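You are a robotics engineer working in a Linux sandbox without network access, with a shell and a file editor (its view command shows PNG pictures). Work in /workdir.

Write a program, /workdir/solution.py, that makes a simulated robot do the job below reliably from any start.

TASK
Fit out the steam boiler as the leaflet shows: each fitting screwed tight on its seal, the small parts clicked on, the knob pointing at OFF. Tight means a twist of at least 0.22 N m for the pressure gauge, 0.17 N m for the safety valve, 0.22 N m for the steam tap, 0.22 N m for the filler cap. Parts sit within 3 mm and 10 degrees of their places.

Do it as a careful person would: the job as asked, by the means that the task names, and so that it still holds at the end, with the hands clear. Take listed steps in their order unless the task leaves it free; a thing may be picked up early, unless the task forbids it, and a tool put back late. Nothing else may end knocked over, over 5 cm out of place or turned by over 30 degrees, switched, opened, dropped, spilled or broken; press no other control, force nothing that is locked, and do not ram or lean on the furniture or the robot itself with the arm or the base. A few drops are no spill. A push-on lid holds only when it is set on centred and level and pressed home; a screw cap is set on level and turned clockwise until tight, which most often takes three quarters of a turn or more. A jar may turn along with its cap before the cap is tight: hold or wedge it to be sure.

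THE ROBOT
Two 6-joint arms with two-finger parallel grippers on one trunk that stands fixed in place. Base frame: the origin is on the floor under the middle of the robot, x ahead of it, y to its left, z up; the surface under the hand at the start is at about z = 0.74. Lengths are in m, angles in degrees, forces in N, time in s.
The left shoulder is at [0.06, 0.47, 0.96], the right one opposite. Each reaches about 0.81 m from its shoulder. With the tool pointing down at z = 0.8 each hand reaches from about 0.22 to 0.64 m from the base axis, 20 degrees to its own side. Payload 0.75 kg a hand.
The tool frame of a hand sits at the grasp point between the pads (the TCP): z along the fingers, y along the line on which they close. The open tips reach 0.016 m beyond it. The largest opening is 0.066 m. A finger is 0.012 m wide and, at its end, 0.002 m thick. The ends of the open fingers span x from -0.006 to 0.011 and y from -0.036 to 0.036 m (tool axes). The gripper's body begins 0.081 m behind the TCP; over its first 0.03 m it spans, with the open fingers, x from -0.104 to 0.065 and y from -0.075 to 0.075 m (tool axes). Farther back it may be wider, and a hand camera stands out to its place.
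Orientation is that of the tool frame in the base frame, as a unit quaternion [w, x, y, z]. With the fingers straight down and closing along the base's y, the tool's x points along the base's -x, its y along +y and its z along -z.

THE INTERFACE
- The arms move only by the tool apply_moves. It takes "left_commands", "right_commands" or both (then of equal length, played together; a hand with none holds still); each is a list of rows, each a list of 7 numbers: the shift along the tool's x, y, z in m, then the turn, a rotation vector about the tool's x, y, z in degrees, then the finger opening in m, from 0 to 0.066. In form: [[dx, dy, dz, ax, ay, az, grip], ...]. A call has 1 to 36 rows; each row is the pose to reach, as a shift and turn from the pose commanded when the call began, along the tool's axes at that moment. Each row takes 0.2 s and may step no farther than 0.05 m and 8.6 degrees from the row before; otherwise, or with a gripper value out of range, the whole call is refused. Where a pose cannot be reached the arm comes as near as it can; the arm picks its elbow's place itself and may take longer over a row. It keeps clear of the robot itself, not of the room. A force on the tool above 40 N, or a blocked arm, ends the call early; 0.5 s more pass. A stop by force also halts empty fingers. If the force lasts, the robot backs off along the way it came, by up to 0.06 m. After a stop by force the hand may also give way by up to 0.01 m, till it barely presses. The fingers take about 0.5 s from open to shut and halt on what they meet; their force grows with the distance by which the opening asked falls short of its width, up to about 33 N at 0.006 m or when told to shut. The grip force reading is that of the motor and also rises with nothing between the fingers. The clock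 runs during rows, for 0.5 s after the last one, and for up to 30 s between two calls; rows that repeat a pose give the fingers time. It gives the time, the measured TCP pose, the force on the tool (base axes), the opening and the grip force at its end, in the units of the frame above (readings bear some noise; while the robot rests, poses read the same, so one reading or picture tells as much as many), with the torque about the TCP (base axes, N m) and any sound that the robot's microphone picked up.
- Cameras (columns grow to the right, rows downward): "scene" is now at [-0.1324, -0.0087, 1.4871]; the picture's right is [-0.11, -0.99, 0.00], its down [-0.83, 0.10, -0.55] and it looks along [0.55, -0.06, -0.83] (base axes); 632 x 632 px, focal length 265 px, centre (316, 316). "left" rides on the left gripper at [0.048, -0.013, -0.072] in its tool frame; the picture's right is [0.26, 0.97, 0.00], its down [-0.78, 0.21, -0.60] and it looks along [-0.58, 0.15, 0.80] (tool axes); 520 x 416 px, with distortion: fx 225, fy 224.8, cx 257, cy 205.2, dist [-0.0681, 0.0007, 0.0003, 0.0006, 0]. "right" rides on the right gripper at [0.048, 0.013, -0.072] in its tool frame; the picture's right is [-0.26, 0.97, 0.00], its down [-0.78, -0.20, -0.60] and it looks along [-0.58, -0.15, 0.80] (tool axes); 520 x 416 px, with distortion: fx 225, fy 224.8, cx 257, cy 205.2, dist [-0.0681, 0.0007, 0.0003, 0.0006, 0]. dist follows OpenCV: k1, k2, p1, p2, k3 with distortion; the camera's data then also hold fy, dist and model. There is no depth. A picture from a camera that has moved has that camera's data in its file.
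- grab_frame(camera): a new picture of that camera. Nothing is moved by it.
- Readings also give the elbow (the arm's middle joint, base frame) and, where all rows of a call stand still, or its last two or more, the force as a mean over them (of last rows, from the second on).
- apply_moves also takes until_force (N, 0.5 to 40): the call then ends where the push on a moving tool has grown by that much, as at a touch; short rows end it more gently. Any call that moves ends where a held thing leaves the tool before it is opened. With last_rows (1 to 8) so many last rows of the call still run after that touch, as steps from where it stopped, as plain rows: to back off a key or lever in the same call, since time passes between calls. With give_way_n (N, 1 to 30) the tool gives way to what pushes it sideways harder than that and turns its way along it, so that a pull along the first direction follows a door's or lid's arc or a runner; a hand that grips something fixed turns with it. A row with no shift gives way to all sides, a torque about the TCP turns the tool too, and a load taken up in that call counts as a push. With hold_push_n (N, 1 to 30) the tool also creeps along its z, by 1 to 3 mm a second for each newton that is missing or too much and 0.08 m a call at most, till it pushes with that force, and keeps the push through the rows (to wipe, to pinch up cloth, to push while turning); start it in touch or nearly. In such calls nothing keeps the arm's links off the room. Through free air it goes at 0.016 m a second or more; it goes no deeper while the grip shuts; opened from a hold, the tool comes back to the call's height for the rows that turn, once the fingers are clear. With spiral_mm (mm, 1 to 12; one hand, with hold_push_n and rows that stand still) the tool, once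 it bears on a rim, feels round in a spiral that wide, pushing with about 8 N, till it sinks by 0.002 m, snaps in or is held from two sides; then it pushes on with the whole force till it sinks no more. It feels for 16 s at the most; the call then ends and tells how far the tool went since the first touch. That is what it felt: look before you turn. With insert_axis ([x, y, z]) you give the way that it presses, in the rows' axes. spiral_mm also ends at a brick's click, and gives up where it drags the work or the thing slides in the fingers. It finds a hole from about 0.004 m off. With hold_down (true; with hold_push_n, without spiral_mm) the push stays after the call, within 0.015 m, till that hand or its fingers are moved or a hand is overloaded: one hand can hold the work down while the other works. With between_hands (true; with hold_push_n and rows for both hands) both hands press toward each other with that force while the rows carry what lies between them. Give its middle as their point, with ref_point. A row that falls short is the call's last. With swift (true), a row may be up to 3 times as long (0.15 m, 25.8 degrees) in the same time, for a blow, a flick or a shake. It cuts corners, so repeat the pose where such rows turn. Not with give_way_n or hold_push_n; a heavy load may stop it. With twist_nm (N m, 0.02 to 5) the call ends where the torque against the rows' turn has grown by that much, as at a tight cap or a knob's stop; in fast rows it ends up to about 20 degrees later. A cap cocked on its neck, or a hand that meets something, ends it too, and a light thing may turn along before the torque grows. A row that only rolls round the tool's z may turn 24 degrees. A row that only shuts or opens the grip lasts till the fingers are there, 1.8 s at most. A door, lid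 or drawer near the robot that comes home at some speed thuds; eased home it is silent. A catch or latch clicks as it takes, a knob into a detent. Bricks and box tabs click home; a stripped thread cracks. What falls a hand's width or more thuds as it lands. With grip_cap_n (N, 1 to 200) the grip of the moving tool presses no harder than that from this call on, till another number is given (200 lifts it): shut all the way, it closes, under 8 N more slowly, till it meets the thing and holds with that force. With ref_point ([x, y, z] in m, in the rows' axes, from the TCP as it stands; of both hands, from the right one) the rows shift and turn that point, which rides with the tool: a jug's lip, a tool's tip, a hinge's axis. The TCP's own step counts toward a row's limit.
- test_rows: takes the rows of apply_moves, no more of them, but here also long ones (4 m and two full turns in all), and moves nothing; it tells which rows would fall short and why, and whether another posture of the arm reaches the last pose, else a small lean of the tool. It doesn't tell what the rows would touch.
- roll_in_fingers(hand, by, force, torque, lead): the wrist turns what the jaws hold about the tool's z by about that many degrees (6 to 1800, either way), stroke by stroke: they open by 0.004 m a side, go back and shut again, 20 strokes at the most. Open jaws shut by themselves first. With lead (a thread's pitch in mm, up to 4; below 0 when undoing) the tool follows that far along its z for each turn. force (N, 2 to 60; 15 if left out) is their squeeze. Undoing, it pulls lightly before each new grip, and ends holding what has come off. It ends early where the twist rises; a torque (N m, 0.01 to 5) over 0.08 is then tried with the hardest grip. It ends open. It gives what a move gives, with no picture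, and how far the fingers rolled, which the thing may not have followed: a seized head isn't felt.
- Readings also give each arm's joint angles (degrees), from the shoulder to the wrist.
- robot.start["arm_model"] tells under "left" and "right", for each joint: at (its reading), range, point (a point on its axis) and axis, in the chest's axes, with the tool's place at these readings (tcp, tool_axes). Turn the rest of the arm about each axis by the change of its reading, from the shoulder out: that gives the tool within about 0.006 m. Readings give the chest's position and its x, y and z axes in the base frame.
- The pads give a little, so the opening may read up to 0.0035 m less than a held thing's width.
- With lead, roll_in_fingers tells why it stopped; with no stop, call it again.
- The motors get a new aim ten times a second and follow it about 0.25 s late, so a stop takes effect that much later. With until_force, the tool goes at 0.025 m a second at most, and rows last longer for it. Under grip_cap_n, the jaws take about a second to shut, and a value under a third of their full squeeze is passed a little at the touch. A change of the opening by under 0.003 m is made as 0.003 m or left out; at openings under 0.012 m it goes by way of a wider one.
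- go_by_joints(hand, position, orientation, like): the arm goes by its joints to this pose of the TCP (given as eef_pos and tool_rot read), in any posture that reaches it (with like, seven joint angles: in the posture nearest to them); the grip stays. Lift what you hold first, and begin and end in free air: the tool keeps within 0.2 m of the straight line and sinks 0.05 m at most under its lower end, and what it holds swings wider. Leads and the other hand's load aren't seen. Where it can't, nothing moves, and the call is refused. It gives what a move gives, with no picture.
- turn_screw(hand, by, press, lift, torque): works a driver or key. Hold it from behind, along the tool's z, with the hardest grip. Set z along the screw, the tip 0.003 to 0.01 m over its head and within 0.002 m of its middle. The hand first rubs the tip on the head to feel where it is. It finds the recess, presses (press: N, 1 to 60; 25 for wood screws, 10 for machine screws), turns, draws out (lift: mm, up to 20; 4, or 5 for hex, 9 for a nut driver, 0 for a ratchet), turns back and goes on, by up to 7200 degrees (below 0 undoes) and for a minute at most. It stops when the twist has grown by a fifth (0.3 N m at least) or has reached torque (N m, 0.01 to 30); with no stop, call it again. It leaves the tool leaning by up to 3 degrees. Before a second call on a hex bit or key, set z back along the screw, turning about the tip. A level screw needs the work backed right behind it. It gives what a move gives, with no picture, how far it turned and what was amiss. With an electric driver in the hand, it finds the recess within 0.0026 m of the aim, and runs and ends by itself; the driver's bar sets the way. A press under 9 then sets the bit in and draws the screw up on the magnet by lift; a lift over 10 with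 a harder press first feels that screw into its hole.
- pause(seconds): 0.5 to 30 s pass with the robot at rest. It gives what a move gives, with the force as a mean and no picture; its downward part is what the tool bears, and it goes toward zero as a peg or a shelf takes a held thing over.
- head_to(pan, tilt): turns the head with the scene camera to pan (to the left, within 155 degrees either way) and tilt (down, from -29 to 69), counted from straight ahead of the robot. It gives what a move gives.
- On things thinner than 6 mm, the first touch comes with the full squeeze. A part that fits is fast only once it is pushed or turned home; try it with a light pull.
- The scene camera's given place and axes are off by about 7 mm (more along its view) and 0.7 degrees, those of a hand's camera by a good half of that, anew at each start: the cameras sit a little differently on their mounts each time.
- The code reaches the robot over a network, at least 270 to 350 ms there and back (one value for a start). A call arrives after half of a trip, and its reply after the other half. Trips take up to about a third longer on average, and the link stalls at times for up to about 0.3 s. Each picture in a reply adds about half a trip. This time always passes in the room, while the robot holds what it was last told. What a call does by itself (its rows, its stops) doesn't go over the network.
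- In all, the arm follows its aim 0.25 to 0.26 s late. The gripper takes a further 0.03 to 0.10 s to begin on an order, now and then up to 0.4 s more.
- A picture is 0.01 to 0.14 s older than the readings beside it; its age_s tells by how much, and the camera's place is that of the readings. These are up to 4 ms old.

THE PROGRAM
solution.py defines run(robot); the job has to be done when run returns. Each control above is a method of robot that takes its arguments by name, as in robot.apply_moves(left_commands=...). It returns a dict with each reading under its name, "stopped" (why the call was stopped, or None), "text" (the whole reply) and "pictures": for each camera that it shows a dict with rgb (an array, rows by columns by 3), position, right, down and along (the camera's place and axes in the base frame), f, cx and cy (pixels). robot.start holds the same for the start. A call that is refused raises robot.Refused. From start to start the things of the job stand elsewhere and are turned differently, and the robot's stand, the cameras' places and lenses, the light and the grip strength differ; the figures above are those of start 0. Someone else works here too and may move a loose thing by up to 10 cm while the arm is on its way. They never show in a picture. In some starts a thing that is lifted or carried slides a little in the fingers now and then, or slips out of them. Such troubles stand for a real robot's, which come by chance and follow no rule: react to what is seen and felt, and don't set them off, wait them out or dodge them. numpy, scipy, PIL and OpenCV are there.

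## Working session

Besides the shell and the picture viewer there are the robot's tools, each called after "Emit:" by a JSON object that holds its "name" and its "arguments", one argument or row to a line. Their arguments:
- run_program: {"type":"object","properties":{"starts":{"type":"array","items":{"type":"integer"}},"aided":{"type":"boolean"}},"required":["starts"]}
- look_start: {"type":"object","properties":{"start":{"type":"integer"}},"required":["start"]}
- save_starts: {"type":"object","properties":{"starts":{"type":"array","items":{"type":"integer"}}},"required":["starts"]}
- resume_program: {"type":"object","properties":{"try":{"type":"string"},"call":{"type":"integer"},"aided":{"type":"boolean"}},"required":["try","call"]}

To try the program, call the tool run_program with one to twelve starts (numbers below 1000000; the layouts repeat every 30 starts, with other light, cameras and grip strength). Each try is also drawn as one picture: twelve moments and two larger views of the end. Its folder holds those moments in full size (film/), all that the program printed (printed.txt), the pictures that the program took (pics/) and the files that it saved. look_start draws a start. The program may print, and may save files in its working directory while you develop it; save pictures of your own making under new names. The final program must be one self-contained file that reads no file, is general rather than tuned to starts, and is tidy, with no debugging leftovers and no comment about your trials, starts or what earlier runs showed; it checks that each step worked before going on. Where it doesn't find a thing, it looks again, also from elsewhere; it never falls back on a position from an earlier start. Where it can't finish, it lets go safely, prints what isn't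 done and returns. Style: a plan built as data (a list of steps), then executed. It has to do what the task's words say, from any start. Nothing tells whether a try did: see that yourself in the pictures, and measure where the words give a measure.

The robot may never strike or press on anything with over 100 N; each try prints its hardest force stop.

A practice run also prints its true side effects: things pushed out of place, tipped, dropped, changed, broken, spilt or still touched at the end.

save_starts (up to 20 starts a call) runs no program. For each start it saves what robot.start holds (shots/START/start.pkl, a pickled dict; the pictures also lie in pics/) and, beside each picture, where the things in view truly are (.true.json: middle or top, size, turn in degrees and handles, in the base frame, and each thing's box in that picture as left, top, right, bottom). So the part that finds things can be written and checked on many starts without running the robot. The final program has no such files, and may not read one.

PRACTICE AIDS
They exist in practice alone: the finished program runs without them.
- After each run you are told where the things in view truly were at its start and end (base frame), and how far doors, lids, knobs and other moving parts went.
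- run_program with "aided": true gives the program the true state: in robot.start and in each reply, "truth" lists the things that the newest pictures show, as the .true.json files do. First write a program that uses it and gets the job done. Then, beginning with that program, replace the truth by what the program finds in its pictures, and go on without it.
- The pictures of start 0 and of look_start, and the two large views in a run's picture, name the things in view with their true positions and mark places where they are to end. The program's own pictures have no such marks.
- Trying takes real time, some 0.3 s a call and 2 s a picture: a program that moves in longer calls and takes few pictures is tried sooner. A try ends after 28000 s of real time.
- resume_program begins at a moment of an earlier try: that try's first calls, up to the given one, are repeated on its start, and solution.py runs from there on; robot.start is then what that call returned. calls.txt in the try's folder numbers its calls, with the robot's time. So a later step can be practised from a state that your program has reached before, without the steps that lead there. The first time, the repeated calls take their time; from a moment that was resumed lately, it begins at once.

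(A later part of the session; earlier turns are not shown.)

```bash
cd /workdir && cat src/k_mates.py src/l_plan.py src/m_run.py
```

```text
# ---------------------------------------------------------------------------- fitting things on the boiler

THREAD_TURN = 1080
MOST_TWIST = 0.3
NIP = 8
TRIES = 10


class Fitter(Handler):
    """The ways in which a part goes on: each takes up the work wherever it stands."""

    def is_on(self, thing, step):
        T = inverse(self.boiler @ on_boiler(step.site, 0)) @ thing.T
        highest = max((step.entry + step.rest) / 2, step.rest + 4) * MM
        return not thing.jammed and norm(T[:2, 3]) < 3 * MM and T[2, 3] < highest and tilt_of(T) < 24 + 8 * thing.is_ring

    def check_seated(self, thing, step, T, within):
        if abs(T[2, 3] - step.seat * MM) > within or not self.is_on(thing, step):
            raise Trouble(f'the {thing.name} is not down on its seat')

    def fetch(self, thing, step):
        """Gets a part into a hand; returns that arm and the pose, in the boiler's frame, that it is to rest in."""
        thing.jammed, thing.turned = False, 0
        goal = self.boiler @ on_boiler(step.site, step.rest)
        arm, rest = self.bring(thing, self.by_spin(thing, goal, step.spins, self.bulks([thing])))
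        return arm, inverse(self.boiler) @ rest

    def lay_ready(self, thing, step):
        """Moves a part into the open if no hand could take it once the parts before it are on the boiler."""
        before = {self.things[other.part]: self.boiler @ on_boiler(other.site, other.seat)
                  for other in FITTING[:[other.part for other in FITTING].index(step.part)]}
        bulks = self.bulks([thing, *before]) + [bulk.moved(T) for other, T in before.items() for bulk in other.bulks]
        if self.taking_costs(thing, thing.T, bulks).min() > TAKEABLE - 0.4:
            self.move_aside(thing)

    def insert(self, thing, step):
        """Brings a part and slides it on till it rests, feeling round where it does not go on at once; returns
        the arm and the tool pose at which the part would be home."""
        (arm, rest), depth = self.fetch(thing, step), (step.entry - step.rest) * MM
        for _ in range(3):
            target, end = self.line_up(arm, step.site, rest, step.entry * MM), arm.in_hand[:3, 3]
            left = arm.sink(target, end, patience=2)
            if left > depth / 2:
                target = arm.rub(target, end)
                left = arm.sink(target, end, patience=2)
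            if left < depth / 2:
                return arm, pose(UP * (step.seat - step.rest) * MM - arm.error(target, end)[:3] * [1, 1, 0]) @ target
            arm.relax()
            self.rise(arm, 0.025)
        raise Trouble(f'the {thing.name} does not go on')

    def press(self, thing, step, width, across=0 * UP, aside=0 * UP, **forces):
        """Presses a part home with the fingertips that far apart (mm); returns the arm and the height left."""
        hold, seat = Hold(thing.height / MM, width, 0, leans=(0, 60)), self.boiler @ on_boiler(step.site, step.seat)
        bulks = [bulk for bulk in self.bulks([thing]) if norm(bulk.T[:2, 3] - seat[:2, 3]) > 0.002]
        grasp = self.best_grasp(hold, seat, bulks, across)
        arm, clear = grasp.arm, (step.rest - step.seat + 4) * MM
        self.hover(arm, above(seat @ grasp.tool, clear - 0.015), hold.width)
        for height, within in ((0.01, 3 * MM), (0, 0.8 * MM)):
            target = self.boiler_seen(self.look(arm), step.site) @ inverse(self.boiler) @ pose(aside) @ seat @ grasp.tool
            arm.home_in(above(target, clear + height), grasp.point, within)
        left = arm.push(target, grasp.point, **forces)
        self.set_grip(arm, hold.opening(0.005))
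        self.rise(arm, pace=0.15)
        self.set_grip(arm, WIDE)
        thing.T = unspun(above(seat, max(left, 0)), thing.T)
        return arm, left

    def slip_over(self, thing, step):
        """Slips a ring over the tip of its stud, and lets go only when it is seen to be in line."""
        arm, rest = self.fetch(thing, step)
        target = self.line_up(arm, step.site, rest, step.entry * MM)
        for again in range(4):
            left = arm.sink(above(target, -2.5 * MM if arm.cradling else -MM), arm.in_hand[:3, 3], patience=2)
            view = self.look(arm)
            self.check_hand(arm, view)
            error = gap(self.boiler_seen(view, step.site) @ rest, arm.tool @ arm.in_hand)
            if norm(error[:2]) < (1.1 + 0.4 * again) * MM and norm(error[3:5]) < 21 and (again or left < 1.5 * MM):
                self.let_go(arm)
                return self.inspect(arm, thing, step.site)
            target = pose(error[:3]) @ arm.tool
            arm.home_in(above(target, -error[2]), arm.in_hand[:3, 3], 0.3 * MM)
        raise Trouble(f'the {thing.name} does not come into line')

    def lay_seal(self, thing, step):
        """Lays a seal on its stud and presses it down, on its high and its low side if it is tilted or binds."""
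        radius, hinge = thing.radius / MM, 0 * UP
        if not self.is_on(thing, step):
            self.slip_over(thing, step)
        for _ in range(5):
            if not self.is_on(thing, step):
                raise Trouble(f'the {thing.name} is not on its stud')
            slope = thing.T[:3, 2] * [1, 1, 0]
            hinge = unit(np.cross(UP, slope)) if norm(slope) > 0.17 else hinge
            arm, left = self.press(thing, step, 2 * radius - 8.2, hinge, slope * thing.height, hardest=21, enough=12)
            T, hinge = self.inspect(arm, thing, step.site), arm.tool[:3, 1]
            if left < 2 * MM:
                return self.check_seated(thing, step, T, 3.5 * MM)
        thing.jammed = True
        raise Trouble(f'the {thing.name} does not go down')

    def drop_in(self, thing, step):
        arm, _ = self.insert(thing, step)
        self.let_go(arm)
        self.check_seated(thing, step, self.inspect(arm, thing, step.site), 3 * MM)

    def click_on(self, thing, step):
        """Pushes a part on while it is held, and if that brings no click, harder from above."""
        arm = self.arms['left']
        clicks, seat = arm.clicks, self.boiler @ on_boiler(step.site, step.seat)
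        try:
            if not thing.clicked and not self.is_on(thing, step):
                arm, target = self.insert(thing, step)
                if arm.clicks == clicks:
                    arm.push(target, arm.in_hand[:3, 3], hardest=18)
                self.let_go(arm)
            for _ in range(3):
                if thing.clicked or arm.clicks > clicks:
                    thing.T = unspun(seat, thing.T)
                    return
                arm, left = self.press(thing, step, 0, hardest=33)
                if left < -3 * MM:
                    raise Trouble(f'the {thing.name} is not on its site')
        finally:
            thing.clicked |= arm.clicks > clicks
        thing.jammed = not thing.clicked
        raise Trouble(f'the {thing.name} does not click')

    def best_stroke(self, thing, hold, longest=300):
        """The grasp from which the longest easy turn can be made, and that turn."""
        costs = self.grasp_costs([hold], thing.T, self.bulks([thing]))
        worst, options = np.where(hold.fits, costs, np.inf), []
        for steps in range(1, longest // 15 + 1):
            worst = np.maximum(worst, np.roll(costs, steps, -1))
            options.append((worst.min() + 8 / steps, steps, worst.argmin()))
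        cost, steps, index = min(options)
        if np.isinf(cost):
            raise Trouble(f'there is no room to turn the {thing.name}')
        return self.grasp_at([hold], np.unravel_index(index, costs.shape)), 15 * steps

    def look_over(self, thing, site):
        """Takes a camera over a part that can be turned; returns the part's pose from its site."""
        grasp, stroke = self.best_stroke(thing, thing.holds[0], 60)
        self.hover(grasp.arm, thing.T @ rot('z', -stroke / 2) @ grasp.tool, WIDE)
        return self.inspect(grasp.arm, thing, site)

    def surround(self, grasp, T, site):
        """Brings open fingers down round a part at pose T; returns how its arm's camera would correct T."""
        arm = grasp.arm
        self.hover(arm, T @ grasp.tool, grasp.hold.opening(0.005))
        for height, across in ((0.012, 3 * MM), (0, 1.2 * MM)):
            seen = self.boiler_seen(self.look(arm), site) @ inverse(self.boiler)
            arm.home_in(above(seen @ T @ grasp.tool, height), grasp.point, across)
        return seen

    def swing(self, grasp, T, start, end, lead=0.0, **options):
        """Turns the hand clockwise round the axis of pose T; returns the angle that it got to."""
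        arm, angles = grasp.arm, np.linspace(start, end, int(abs(end - start) / 2) + 2)
        path = arm.joints_for(T @ shift(z=-lead * (angles - start) / 360) @ rot('z', -angles) @ grasp.tool)
        return end if arm.follow(path[1:], **options) else angles[np.abs(path - arm.q).sum(1).argmin()]

    def clamp(self, thing, grasp):
        """Grips a part for turning, no harder than lets it slip before a thread can come to harm."""
        self.shut(grasp.arm, thing, grasp.hold, (1.1 + 0.1 * thing.misses) / grasp.hold.width)

    def unclamp(self, grasp):
        if not grasp.arm.in_step:
            grasp.arm.relax()
        self.set_grip(grasp.arm, grasp.hold.opening(0.004))

    def wrench(self, thing, grasp, T, stroke, pace, lead=0.0):
        """Grips a part, turns it and lets it go; returns the angle turned, and whether the twist stopped the hand."""
        self.clamp(thing, grasp)
        angle = self.swing(grasp, T, 0, stroke, lead, pace=pace, twist_nm=MOST_TWIST)
        stopped = 'torque' in grasp.arm.stop
        self.unclamp(grasp)
        return angle, stopped

    def twists(self, grasp, T, stroke):
        """Makes a stroke in short turns, and yields the twist read after each; it is infinite if it stops the hand."""
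        for angle in range(0, stroke, NIP):
            self.swing(grasp, T, angle, angle + NIP, pace=0.25, twist_nm=MOST_TWIST)
            yield np.inf if 'torque' in grasp.arm.stop else grasp.arm.twist(T)

    def run_down(self, thing, step):
        """Turns a part stroke by stroke till its thread is used up."""
        def place():
            height = step.seat + (step.rest - step.seat) * max(0, 1 - thing.turned / THREAD_TURN)
            return unspun(self.boiler @ on_boiler(step.site, height), thing.T)

        thing.T, lead = place(), (step.rest - step.seat) * MM * 360 / THREAD_TURN
        grasp, stroke = self.best_stroke(thing, thing.holds[0])
        arm, seen = grasp.arm, self.surround(grasp, thing.T, step.site)
        for _ in range(THREAD_TURN // stroke + 5):
            angle, stopped = self.wrench(thing, grasp, seen @ thing.T, stroke, 0.6, lead)
            thing.turned += angle
            thing.T = place()
            if thing.turned > THREAD_TURN * (0.95 if stopped else 0.999):
                break
            if arm.in_step:
                self.swing(grasp, seen @ thing.T, angle, 0, pace=0.9)
            if not arm.in_step or norm(arm.error(seen @ thing.T @ grasp.tool, grasp.point)[:3]) > 4 * MM:
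                self.rise(arm)
                seen = self.surround(grasp, thing.T, step.site)
        self.rise(arm)

    def pull_tight(self, thing, step):
        """Whether a slow stroke, with the fingers on the part's flats if it has any, meets the twist asked for,
        over what the same stroke reads in the air."""
        T = thing.T = unspun(self.boiler @ on_boiler(step.site, step.seat), thing.T)
        grasp, stroke = self.best_stroke(thing, thing.spanner or thing.holds[0], 45)
        self.hover(grasp.arm, T @ grasp.tool, WIDE)
        idle = np.clip(list(self.twists(grasp, above(T, HOVER), stroke)), 0.05, 0.5)
        T = self.surround(grasp, T, step.site) @ T
        self.clamp(thing, grasp)
        tight = any(twist - friction > 1.25 * step.twist for twist, friction in zip(self.twists(grasp, T, stroke), idle))
        self.unclamp(grasp)
        self.rise(grasp.arm, 0.06)
        return tight

    def screw_on(self, thing, step):
        if not self.is_on(thing, step):
            arm, _ = self.insert(thing, step)
            self.let_go(arm)
            self.inspect(arm, thing, step.site)
        if not self.is_on(thing, step):
            raise Trouble(f'the {thing.name} does not stand on its thread')
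        for _ in range(3):
            if thing.turned < 0.95 * THREAD_TURN:
                self.run_down(thing, step)
            proud = ramp(self.look_over(thing, step.site)[2, 3] / MM, step.seat, step.rest)
            if proud < 0.65 and self.pull_tight(thing, step):
                return
            thing.turned = THREAD_TURN * min(1 - proud, 0.7)
        thing.jammed = proud > 0.65
        raise Trouble(f'the {thing.name} does not come tight')

    def click_and_point(self, thing, step):
        """Clicks a knob on, and turns it till its mark points along the boiler's x."""
        self.click_on(thing, step)
        for _ in range(6):
            off = heading(self.look_over(thing, step.site)[:3, 0])
            if abs(off) < 4:
                return
            thing.T = unspun(self.boiler @ on_boiler(step.site, step.seat), thing.T)
            grasp, stroke = self.best_stroke(thing, thing.holds[0], int(abs(off)) + 15)
            T = thing.T @ rot('z', -stroke * (off < 0))
            self.wrench(thing, grasp, self.surround(grasp, T, step.site) @ T, np.clip(off, -stroke, stroke), 0.2)
            self.rise(grasp.arm)
        raise Trouble(f'the {thing.name} does not point at OFF')

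    def recover(self, thing):
        """Clears the hands, and finds a part again, and any other that was being handled."""
        places, other = self.clear_hands(), self.last_taken
        if other not in (None, thing) and not other.fitted:
            with suppress(Hopeless):
                self.find(other, places)
        self.last_taken = None
        if not thing.clicked and thing.turned < 180:
            self.find(thing, places)

    def carry_out(self, step):
        """Does a step; after a trouble it clears the hands, finds the part again and goes on from there."""
        thing = self.things[step.part]
        heights = np.linspace(step.seat, step.entry, int((step.entry - step.seat) / 5) + 2)
        thing.haunts, thing.habit = [self.boiler @ on_boiler(step.site, height) for height in heights], 0.03
        if thing.is_ring:
            inner = norm(thing.shape.corners[:, :2], axis=1).min()
            for tilt in rot('y', np.array([20, 55])):  # hanging from the tip
                hang = shift(inner * (1 - tilt[0, 0]) - 0.75 * MM, 0, -0.85 * inner * tilt[0, 2]) @ tilt
                thing.haunts += list(self.boiler @ on_boiler(step.site, step.entry) @ rot('z', AZIMUTHS[::3]) @ hang)
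        for thing.misses in range(TRIES):
            try:
                if thing.misses or thing.T is None:
                    self.recover(thing)
                step.action(self, thing, step)
                thing.fitted = step.action is not Fitter.lay_ready
                return True
            except Trouble as trouble:
                print(f'{step.part}, try {thing.misses + 1}: {trouble}')
                thing.trying, thing.failed = [], thing.failed + thing.trying
                if isinstance(trouble, Hopeless):
                    break
        return False

    def withdraw(self):
        """Sets down what is held and takes both hands clear."""
        self.clear_hands()
        for side, arm in self.arms.items():
            self.travel(arm, self.rest_posture(side), None)


# ---------------------------------------------------------------------------- the job

# Heights are in mm over the boiler's top, for a part's lower end: where it enters its site, where it comes to
# rest by its own weight, and where it sits when it is home. The twist, in N m, makes a fitting tight; the spins
# are the steps of AZIMUTHS by which a part may be turned on its site.
Step = namedtuple('Step', 'action part site entry rest seat twist spins', defaults=[0, range(len(AZIMUTHS))])
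FITTING = [
    Step(Fitter.lay_seal, 'black seal', 'WATER', 30.8, 30.0, 4.6),
    Step(Fitter.lay_seal, 'green seal', 'STEAM', 22.8, 22.0, 4.6),
    Step(Fitter.lay_seal, 'red seal', 'SAFETY', 22.8, 21.5, 4.6),
    Step(Fitter.lay_seal, 'blue seal', 'GAUGE', 22.8, 21.5, 4.6),
    Step(Fitter.drop_in, 'strainer', 'WATER', 30.8, 8.8, 8.8),
    Step(Fitter.screw_on, 'filler cap', 'WATER', 30.8, 14.6, 8.6, twist=0.22),
    Step(Fitter.screw_on, 'safety valve', 'SAFETY', 22.8, 13.1, 8.6, twist=0.17),
    Step(Fitter.screw_on, 'steam tap', 'STEAM', 22.8, 13.1, 8.6, twist=0.22, spins=[*range(2, 7), *range(14, 19)]),
    Step(Fitter.screw_on, 'pressure gauge', 'GAUGE', 22.8, 13.1, 8.6, twist=0.22),
    Step(Fitter.click_on, 'red handwheel', 'STEAM', 66.1, 56.5, 55.0),
    Step(Fitter.click_on, 'green lens', 'green post', 8.6, 2.5, 0.0),
    Step(Fitter.click_on, 'red lens', 'red post', 8.6, 2.5, 0.0),
    Step(Fitter.click_on, 'blue stopper', 'OUTLET', 20.0, 5.0, 2.9),
    Step(Fitter.click_and_point, 'heat knob', 'knob pin', 11.8, 2.5, 0.0, spins=[0]),
]
PLAN = [step._replace(action=Fitter.lay_ready) for step in FITTING[6:] + FITTING[4:6]] + FITTING


def attempt(action):
    for _ in range(3):
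        try:
            action()
            return True
        except Trouble as trouble:
            print(f'{action.__name__}: {trouble}')
    return False


def run(robot):
    fitter = Fitter(robot)
    if attempt(fitter.survey):
        for step in PLAN:
            if not fitter.carry_out(step) and step in FITTING:
                break
        attempt(fitter.withdraw)
    missing = [step.part for step in FITTING if not fitter.things[step.part].fitted]
    print('Not fitted: ' + ', '.join(missing) if missing else 'The boiler is fitted out.')
```

```bash
cd /workdir && cat src/a_geometry.py src/b_arm.py
```

```text
import re
from collections import namedtuple
from contextlib import suppress
from functools import cached_property
from itertools import product

import cv2
import numpy as np
from scipy.spatial import ConvexHull
from scipy.spatial.transform import Rotation

# ---------------------------------------------------------------------------- rigid geometry
# Poses are 4x4 matrices, lengths are in metres and angles in degrees.

MM = 0.001
UP = np.array([0.0, 0.0, 1.0])
norm = np.linalg.norm


def unit(v):
    return np.asarray(v, float) / np.maximum(norm(v, axis=-1, keepdims=True), 1e-12)


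def ramp(value, low, high):
    return np.clip((value - low) / (high - low), 0, 1)


def turn(vector):
    return Rotation.from_rotvec(np.radians(vector)).as_matrix()


def turn_of(R):
    return Rotation.from_matrix(R).as_rotvec(degrees=True)


def pose(p=(0, 0, 0), R=None):
    T = np.eye(4)
    T[:3, 3] = p
    if R is not None:
        T[:3, :3] = R
    return T


def identities(shape):
    return np.tile(np.eye(4), shape + (1, 1))


def rot(axis, angle):
    """The turn about the axis 'x', 'y' or 'z'; an array of angles gives an array of poses."""
    i, j = {'x': (1, 2), 'y': (2, 0), 'z': (0, 1)}[axis]
    T = identities(np.shape(angle))
    T[..., i, i] = T[..., j, j] = np.cos(np.radians(angle))
    T[..., j, i] = np.sin(np.radians(angle))
    T[..., i, j] = -T[..., j, i]
    return T


def shift(x=0.0, y=0.0, z=0.0):
    T = identities(np.broadcast(x, y, z).shape)
    T[..., 0, 3], T[..., 1, 3], T[..., 2, 3] = x, y, z
    return T


def above(T, height):
    return shift(z=height) @ T


def inverse(T):
    return np.linalg.inv(T)


def apply(T, points):
    points = np.asarray(points, float)
    if points.ndim == 1:
        return T[..., :3, :3] @ points + T[..., :3, 3]
    return points @ np.swapaxes(T[..., :3, :3], -1, -2) + T[..., None, :3, 3]


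def nudge(T, x, centre=None):
    """T shifted by x[:3] and turned by x[3:] about a centre, all in the outer frame."""
    x = np.asarray(x, float)
    centre = T[:3, 3] if centre is None else centre
    move = identities(x.shape[:-1])
    move[..., :3, :3] = turn(x[..., 3:6])
    move[..., :3, 3] = centre + x[..., :3] - move[..., :3, :3] @ centre
    return move @ T


def gap(A, B):
    """The nudge that takes pose B to pose A."""
    return np.r_[A[:3, 3] - B[:3, 3], turn_of(A[:3, :3] @ B[:3, :3].T)]


def between(A, B, step=0.006, swing=3.0):
    """Poses along the straight way from A to B, both included."""
    x = gap(B, A)
    count = int(max(norm(x[:3]) / step, norm(x[3:]) / swing)) + 2
    return nudge(A, np.linspace(0, 1, count)[:, None] * x)


def wrap(angle, period=360.0):
    return (angle + period / 2) % period - period / 2


def heading(v):
    return np.degrees(np.arctan2(v[..., 1], v[..., 0]))


def angle_between(a, b):
    return np.degrees(np.arccos(np.clip((unit(a) * unit(b)).sum(-1), -1, 1)))


def tilt_of(T):
    return angle_between(T[..., :3, 2], UP)


# ---------------------------------------------------------------------------- the arms
# Joints: waist, shoulder, elbow, forearm roll, wrist pitch, wrist roll.

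SIDES = ('left', 'right')
SIGN = {'left': 1, 'right': -1}
SHOULDER = {side: np.array([0.06, 0.47 * SIGN[side], 0.96]) for side in SIDES}
UPPER_ARM, CRANK, FOREARM, HAND = np.hypot(0.3, 0.06), np.degrees(np.arctan2(0.06, 0.3)), 0.3, 0.2
LOWEST = np.array([-110, -70, 27, -160, 15, -168.0])
HIGHEST = np.array([110, 68, 165, 160, 119, 168.0])
STIFFNESS = np.array([120, 200, 400, 58, 200, 20.0])  # N m per radian
STRAIN = 18  # N upward, a reading that the joints' friction does not account for
STRETCHED = 43  # an elbow angle below which its friction reads as a force that may stop a slow move
WIDE = 0.066
TIP = np.array([0.0043, 0.0, 0.016])
RUB_LINES = np.array([0, 0, 0.7, 1.3, 1.9, 2.5, 3, 1.5, 0, -0.7, -1.3, -1.9, -2.5, -3, -3]) * MM


class Trouble(Exception):
    """A step went otherwise than planned."""


class Hopeless(Trouble):
    """A trouble that another try would not mend."""


def forward(side, q):
    """The tool pose at joint angles q."""
    q = np.moveaxis(np.asarray(q, float), -1, 0)
    return (shift(*SHOULDER[side]) @ rot('z', q[0]) @ rot('y', q[1]) @ shift(0.06, 0, 0.3) @ rot('y', q[2])
            @ shift(z=FOREARM) @ rot('z', q[3]) @ rot('y', q[4]) @ rot('z', q[5]) @ shift(z=HAND))


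def solve(side, T):
    """The joint angles for tool pose T, with the elbow up and the wrist bent down."""
    wrist = T[..., :3, 3] - HAND * T[..., :3, 2] - SHOULDER[side]
    cosine = ((wrist ** 2).sum(-1) - UPPER_ARM ** 2 - FOREARM ** 2) / (2 * UPPER_ARM * FOREARM)
    bend = np.arccos(np.clip(cosine, -1, 1))
    pitch = np.arctan2(norm(wrist[..., :2], axis=-1), wrist[..., 2]) \
        - np.arctan2(FOREARM * np.sin(bend), UPPER_ARM + FOREARM * np.cos(bend))
    waist, shoulder, elbow = heading(wrist), np.degrees(pitch) - CRANK, np.degrees(bend) + CRANK
    M = rot('y', -shoulder - elbow) @ rot('z', -waist) @ T
    return np.stack([waist, shoulder, elbow, heading(M[..., :2, 2]), tilt_of(M),
                     heading(M[..., 2, :2] * [-1, 1])], -1)


def slack(q):
    """Degrees left to the nearest working limit of a joint; negative beyond one."""
    return np.minimum(q - LOWEST, HIGHEST - q).min(-1)


def jacobian(side, q, point):
    """How a point on the tool shifts, and the tool turns, for a degree of each joint."""
    T = forward(side, np.vstack([q, q + 0.01 * np.eye(6)])) @ pose(point)
    return np.stack([gap(moved, T[0]) * 100 for moved in T[1:]], 1)


def stiff_step(side, q, point, move):
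    """The joint step that shifts a point on the tool while the elbow stays still."""
    return np.linalg.pinv(jacobian(side, q, point)[:3] * [1, 1, 0, 1, 1, 0]) @ move


def nominal_mount(side):
    s = SIGN[side]
    axes = np.array([[0.2572 * s, 0.9663, 0], [-0.7755, 0.2064 * s, -0.5966], [-0.5765, 0.1534 * s, 0.8026]])
    return pose([0.048, -0.013 * s, -0.072], Rotation.from_matrix(axes.T).as_matrix())


def servo_model(q):
    """How far each joint sags from its aim, and how far friction makes it trail."""
    _, shoulder, elbow, roll, pitch, _ = np.moveaxis(np.radians(q), -1, 0)
    sine, cosine = np.sin(shoulder + elbow), np.cos(shoulder + elbow)
    upper, fore, one = 0.06 * np.cos(shoulder) + 0.3 * np.sin(shoulder), 0.3 * sine, np.ones(np.shape(roll))
    hand = HAND * (sine * np.cos(pitch) + cosine * np.sin(pitch) * np.cos(roll))
    sag = [0 * one, 0.03 + 3.83 * upper + 2.31 * fore + 1.71 * hand, -0.35 + 2.43 * fore + 0.19 * hand,
           -2.7 * HAND * sine * np.sin(pitch) * np.sin(roll), 1.2 * hand, 0 * one]
    friction = [0.12 * one, 0.5 + 1.46 * upper + 1.36 * fore + 0.51 * hand, 0.05 + 1.68 * fore - 1.92 * hand,
                0.2 * one, 0.3 * one, 0.25 * one]
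    return np.stack(sag, -1), np.stack(friction, -1)


class Arm:
    """One arm: what it was told, what it reads, and where it truly is."""

    def __init__(self, robot, side, pair):
        self.robot, self.side, self.pair = robot, side, pair
        self.offset = np.zeros(6)
        self.mount, self.stand = nominal_mount(side), np.eye(4)
        self.aim, self.in_step = None, False
        self.lean = np.zeros(6)
        self.grip = self.spread = WIDE
        self.held = self.grasp = self.in_hand = None
        self.clicks = 0
        self.take_reading(robot.start)

    def take_reading(self, reply):
        w, x, y, z = reply[self.side + '_tool_rot']
        read = pose(reply[self.side + '_eef_pos'], Rotation.from_quat([x, y, z, w]).as_matrix())
        self.read = solve(self.side, read)
        self.width, self.squeeze = reply[self.side + '_gripper_width'], reply[self.side + '_grasp_force']
        self.force, self.torque = (np.array(reply[self.side + name]) for name in ('_contact_force', '_ft_torque'))
        self.stop, self.reply = reply['stopped'] or '', reply
        self.in_step &= not self.stop  # a stop of either arm resets what both were told
        self.clicks += bool(re.search('heard.*(snap|click)', reply['text']))

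    def call(self, control, **arguments):
        try:
            reply = getattr(self.robot, control)(**arguments)
        except self.robot.Refused as refusal:
            raise Trouble(f'the {self.side} arm refused a move: {refusal}') from refusal
        for arm in self.pair.values():
            arm.take_reading(reply)

    @property
    def cradling(self):
        return self.held is not None and self.grasp.hold.loose

    @property
    def misled(self):
        """Whether the last stop may have been brought on by the joints' friction alone."""
        return 'force' in self.stop and self.q[2] < STRETCHED and self.force[2] < STRAIN

    @property
    def q(self):
        return self.read + self.offset

    @property
    def tool(self):
        return self.tool_at(self.q)

    def tool_at(self, q):
        return self.stand @ forward(self.side, q)

    def joints_for(self, T):
        return solve(self.side, inverse(self.stand) @ T)

    def jump(self, q):
        """Goes by the joints through free air, which also makes the commanded pose known."""
        aim = q - self.offset - servo_model(q)[0]
        T = forward(self.side, aim)
        x, y, z, w = Rotation.from_matrix(T[:3, :3]).as_quat()
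        like = np.insert(aim * [-SIGN[self.side], 1, 1, -SIGN[self.side], 1, -SIGN[self.side]], 2, 0)
        self.call('go_by_joints', hand=self.side, position=T[:3, 3].tolist(), orientation=[w, x, y, z],
                  like=like.tolist())
        self.aim = self.read - servo_model(self.q)[0] if self.stop else aim
        self.in_step, self.lean = not self.stop, np.zeros(6)

    def command(self, aims, pace=1.0, wait=0, **options):
        """Plays a path of commanded joint angles; pace is the share of the top speed."""
        aims = np.vstack([self.aim, aims])
        T = forward(self.side, aims)
        swing = Rotation.from_matrix(np.swapaxes(T[:-1, :3, :3], 1, 2) @ T[1:, :3, :3]).magnitude()
        lengths = np.maximum.reduce([norm(np.diff(T[:, :3, 3], axis=0), axis=1) / 0.042, np.degrees(swing) / 7.6,
                                     np.abs(np.diff(aims, axis=0)).max(1) / 10]) / pace
        lengths = np.maximum(lengths, -np.diff(aims[:, 2]) / np.interp(aims[1:, 2], (50, 85), (3, 10)))  # stretch slowly
        clock = np.r_[0, np.cumsum(lengths + 1e-9)]
        ticks = np.linspace(0, clock[-1], int(clock[-1]) + 2)[1:]
        aims = np.stack([np.interp(ticks, clock, joint) for joint in aims.T], 1)
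        aims = np.vstack([aims, np.tile(aims[-1], (wait, 1))])
        while len(aims):
            steps = inverse(forward(self.side, self.aim)) @ forward(self.side, aims[:36])
            turns = turn_of(steps[:, :3, :3])
            count = 1 + int(np.cumprod(norm(np.diff(turns, axis=0), axis=1) < 8.5).sum())
            rows = np.c_[steps[:, :3, 3], turns, np.full(len(steps), self.grip)][:count]
            lead = self.aim - self.read
            self.call('apply_moves', **{self.side + '_commands': rows.tolist()}, **options)
            if self.cradling and 'left the tool' in self.stop:  # a cradled ring rattles between the pads
                row = re.search(r'row (\d+)', self.stop)
                aims, lean = aims[min(int(row[1]) if row else count, len(aims) - 1):], self.lean
                self.jump(self.q)
                self.lean = lean
            elif self.stop or 'out of reach' in self.reply['text']:
                self.aim = self.read + (-servo_model(self.q)[0] if self.stop else np.clip(lead, -2, 2))
                self.in_step = False
                return False
            else:
                self.aim, aims = aims[count - 1], aims[count:]
        return True

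    def insist(self, went):
        if not went:
            raise Trouble(f'the {self.side} arm was stopped: {self.stop or "out of reach"}')

    def follow(self, path, **options):
        """Leads the joints along a path of true angles, allowing for their sag and friction."""
        path = np.vstack([self.q, path])
        leans = [self.lean]
        for step in np.diff(path, axis=0):
            leans.append(np.clip(leans[-1] + step / 0.2, -1, 1))
        path, leans = np.insert(path, 1, path[0], 0), np.insert(leans, 1, leans[1], 0)
        sag, friction = servo_model(path)
        aims = path - self.offset - sag + 0.85 * friction * leans
        aims += (self.aim - aims[0]) * np.exp(-norm(path - path[0], axis=1, keepdims=True) / 40)
        self.lean = leans[-1]
        return self.command(aims[1:], **options)

    def glide(self, path, pace):
        """Follows a path through free air, taking it up again where the friction of a stretched arm has stopped it."""
        for _ in range(5):
            if self.follow(path, pace=pace):
                return True
            path = path[min(np.abs(path - self.q).sum(1).argmin() + 1, len(path) - 1):]
            if not self.misled and not ('force' in self.stop and self.q[2] < 70 and path[-1, 2] < STRETCHED):
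                break
            self.lean, pace = np.zeros(6), min(pace, 0.5)
        return False

    def slide(self, T, pace):
        """Moves the tool along a straight line."""
        path = self.joints_for(between(self.tool, T)[1:])
        if slack(path).min() < min(-5, slack(self.q) - 1):
            raise Trouble('the arm cannot reach that far')
        return self.glide(path, pace)

    def bear(self, T, point, force):
        """Aims at T, and beyond it by as much as makes a point on the tool push straight down with this force."""
        q = self.joints_for(T)
        sag, friction = servo_model(q)
        torques = np.degrees(jacobian(self.side, self.q, point)[:3]).T @ (-UP * force)
        lead = np.degrees(torques / STIFFNESS) + 0.85 * friction * np.eye(6)[1]
        return self.command([q - self.offset - sag + lead], pace=0.15)

    def relax(self):
        """Makes the arm carry just its own weight where it is."""
        self.lean = np.zeros(6)
        self.command([self.read - servo_model(self.q)[0]], pace=0.3)

    def step_to(self, aim, way=1):
        """Takes a small step; a shoulder that is to go that way is first led to where it stops sticking."""
        if way * (aim[1] - self.aim[1]) > 0:
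            sag, friction = servo_model(self.q)
            aim[1] += way * max(0, way * (self.read - sag - self.aim)[1] + 0.85 * friction[1])
            self.lean[1] = way
        self.insist(self.command([aim], wait=1) or self.misled)

    def step_down(self, error, drop, point):
        """Sinks by a step, and takes out most of what a point on the tool is off sideways and in its attitude."""
        aim = self.tool_at(self.aim)
        step = error * [0.6, 0.6, 0, 0.4, 0.4, 0.4] - drop * np.eye(6)[2]
        self.step_to(self.joints_for(nudge(aim, step, apply(aim, point))))

    def inch(self, error, drop, point):
        """A finer step: down or up by the shoulder alone, and sideways by the wrist, which has the least play."""
        rates, step = jacobian(self.side, self.q, point)[:3], np.zeros(6)
        across = error[:2] * 0.9 / max(1, norm(error[:2]) / (2 * MM))
        way = np.sign(drop)
        step[1] = way * max(0, way * np.linalg.solve(rates[:, [1, 3, 4]], np.r_[across, -drop])[0])
        step[3:5] = np.linalg.solve(rates[:2, 3:5], across - rates[:2, 1] * step[1])
        self.step_to(self.aim + np.clip(step, -3, 3), way)

    def twist(self, T):
        """The torque on the hand about the axis of pose T, with the joints' friction in it."""
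        return (self.torque + np.cross(self.tool[:3, 3] - T[:3, 3], self.force)) @ T[:3, 2]

    def error(self, T, point):
        return gap(T @ pose(point), self.tool @ pose(point))

    def home_in(self, T, point, across):
        """Comes down on T till a point on the tool is no farther off sideways than that, or a few steps at that
        height have not got it there."""
        heights = []
        while len(heights) < 18 and np.sum(np.less(heights, 3 * MM)) < 10 and self.force[2] < STRAIN:
            error = self.error(T, point)
            heights.append(-error[2])
            if heights[-1] < MM and norm(error[:2]) < across:
                return
            if heights[-1] > 3 * MM and len(heights) > 4 and heights[-5] - heights[-1] < 1.2 * MM:
                break
            drop = np.clip(0.65 * heights[-1], 0, (6 if heights[-1] > 0.012 else 3.5) * MM) * (heights[-1] > 0.6 * MM)
            (self.step_down if heights[-1] > 4 * MM and self.q[2] > STRETCHED else self.inch)(error, drop, point)
        if self.error(T, point)[2] < -4 * MM:
            raise Trouble(f'something is in the way of the {self.side} hand')

    def sink(self, T, point, patience=3):
        """Sinks toward T till it is there or bears lightly on something; returns the height left."""
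        heights = [-self.error(T, point)[2]]
        while heights[-1] > 0.5 * MM and self.force[2] < STRAIN \
                and (len(heights) <= patience or heights[-1 - patience] - heights[-1] > 1.5 * MM):
            self.inch(self.error(T, point), np.clip(heights[-1], 1.2 * MM, 2.5 * MM), point)
            heights.append(-self.error(T, point)[2])
        return heights[-1]

    def creep(self, goal, point):
        """Leads a point on the tool toward a goal in small steps, minding its height most and its track least.
        The elbow stays still, and the shoulder, which moves in jerks, is spared."""
        error = goal - apply(self.tool, point)
        way = unit(error)
        care = 0.4 * np.eye(3) + 0.6 * np.outer(way, way) + np.outer(UP, UP)
        for _ in range(int(norm(error) / (4 * MM)) + 3):
            if error @ way > 2 * MM:
                rates = np.vstack([care @ jacobian(self.side, self.q, point)[:3], np.diag([1, 8, 999, 1, 1, 999]) * MM])
                move = 0.6 * error + way * (min(error @ way, 6 * MM) - 0.6 * error @ way)
                step = np.linalg.pinv(rates)[:, :3] @ care @ move
                self.step_to(self.aim + step, np.sign(step[1]) * (abs(step[1]) > 0.25))
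                error = goal - apply(self.tool, point)

    def ease_up(self, height, point):
        """Lifts a point on the tool straight up, step by step."""
        T = above(self.tool, height)
        for _ in range(10):
            if self.error(T, point)[2] > 0:
                self.inch(self.error(T, point), -3 * MM, point)

    def rub(self, T, point):
        """Rubs a point on the tool to and fro over T, line by line, till it drops; returns T moved to that place.
        The shoulder stays as it is, and so does its light push."""
        along = unit(self.tool[:3, 1] * [1, 1, 0])
        axes, weights = np.array([np.cross(along, UP), along]), np.array([5000] * 3 + [1] * 3)
        moves = (np.linalg.pinv(weights[:, None] * jacobian(self.side, self.q, point) * [1, 0, 1, 1, 1, 1]) * weights)[:, :3]
        first = error = self.error(T, point)
        aim, lag, play = self.aim + moves @ (first[:3] * [1, 1, 0]), 0.0, np.array([2.5, -2.5]) * MM
        for i, line in enumerate(RUB_LINES):
            wanted = np.array([line, (-1) ** i * 3 * MM])
            self.insist(self.command([aim + moves @ axes.T @ (wanted + [lag, play[i % 2]])], pace=0.06))
            error = self.error(T, point)
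            if error[2] - first[2] > 1.6 * MM:
                break
            short = wanted + axes @ error[:3]
            lag, play[i % 2] = np.clip([lag + 0.6 * short[0], play[i % 2] + short[1]], -0.009, 0.009)
        self.insist(self.command([aim - moves @ (error[:3] * [1, 1, 0])], pace=0.1))
        return pose(-error[:3] * [1, 1, 0]) @ T

    def push(self, T, point, hardest, enough=99):
        """Pushes down ever harder, till there is a click or it bears at T with enough force; returns the height
        left."""
        force, clicks, counter = 3, self.clicks, np.zeros(3)
        left = self.sink(T, point)
        while force <= hardest and self.clicks == clicks:
            went = self.bear(pose(counter) @ above(T, left - 0.002), point, force)
            error = self.error(T, point)[:3]
            before, left, counter = left, -error[2], np.clip(counter + error * [0.7, 0.7, 0], -0.005, 0.005)
            if not went or left < -2.5 * MM or left < 2 * MM and before - left < 0.3 * MM and force >= enough:
                break
            force += 3 * (before - left < 2.5 * MM)
        self.relax()
        return left
```

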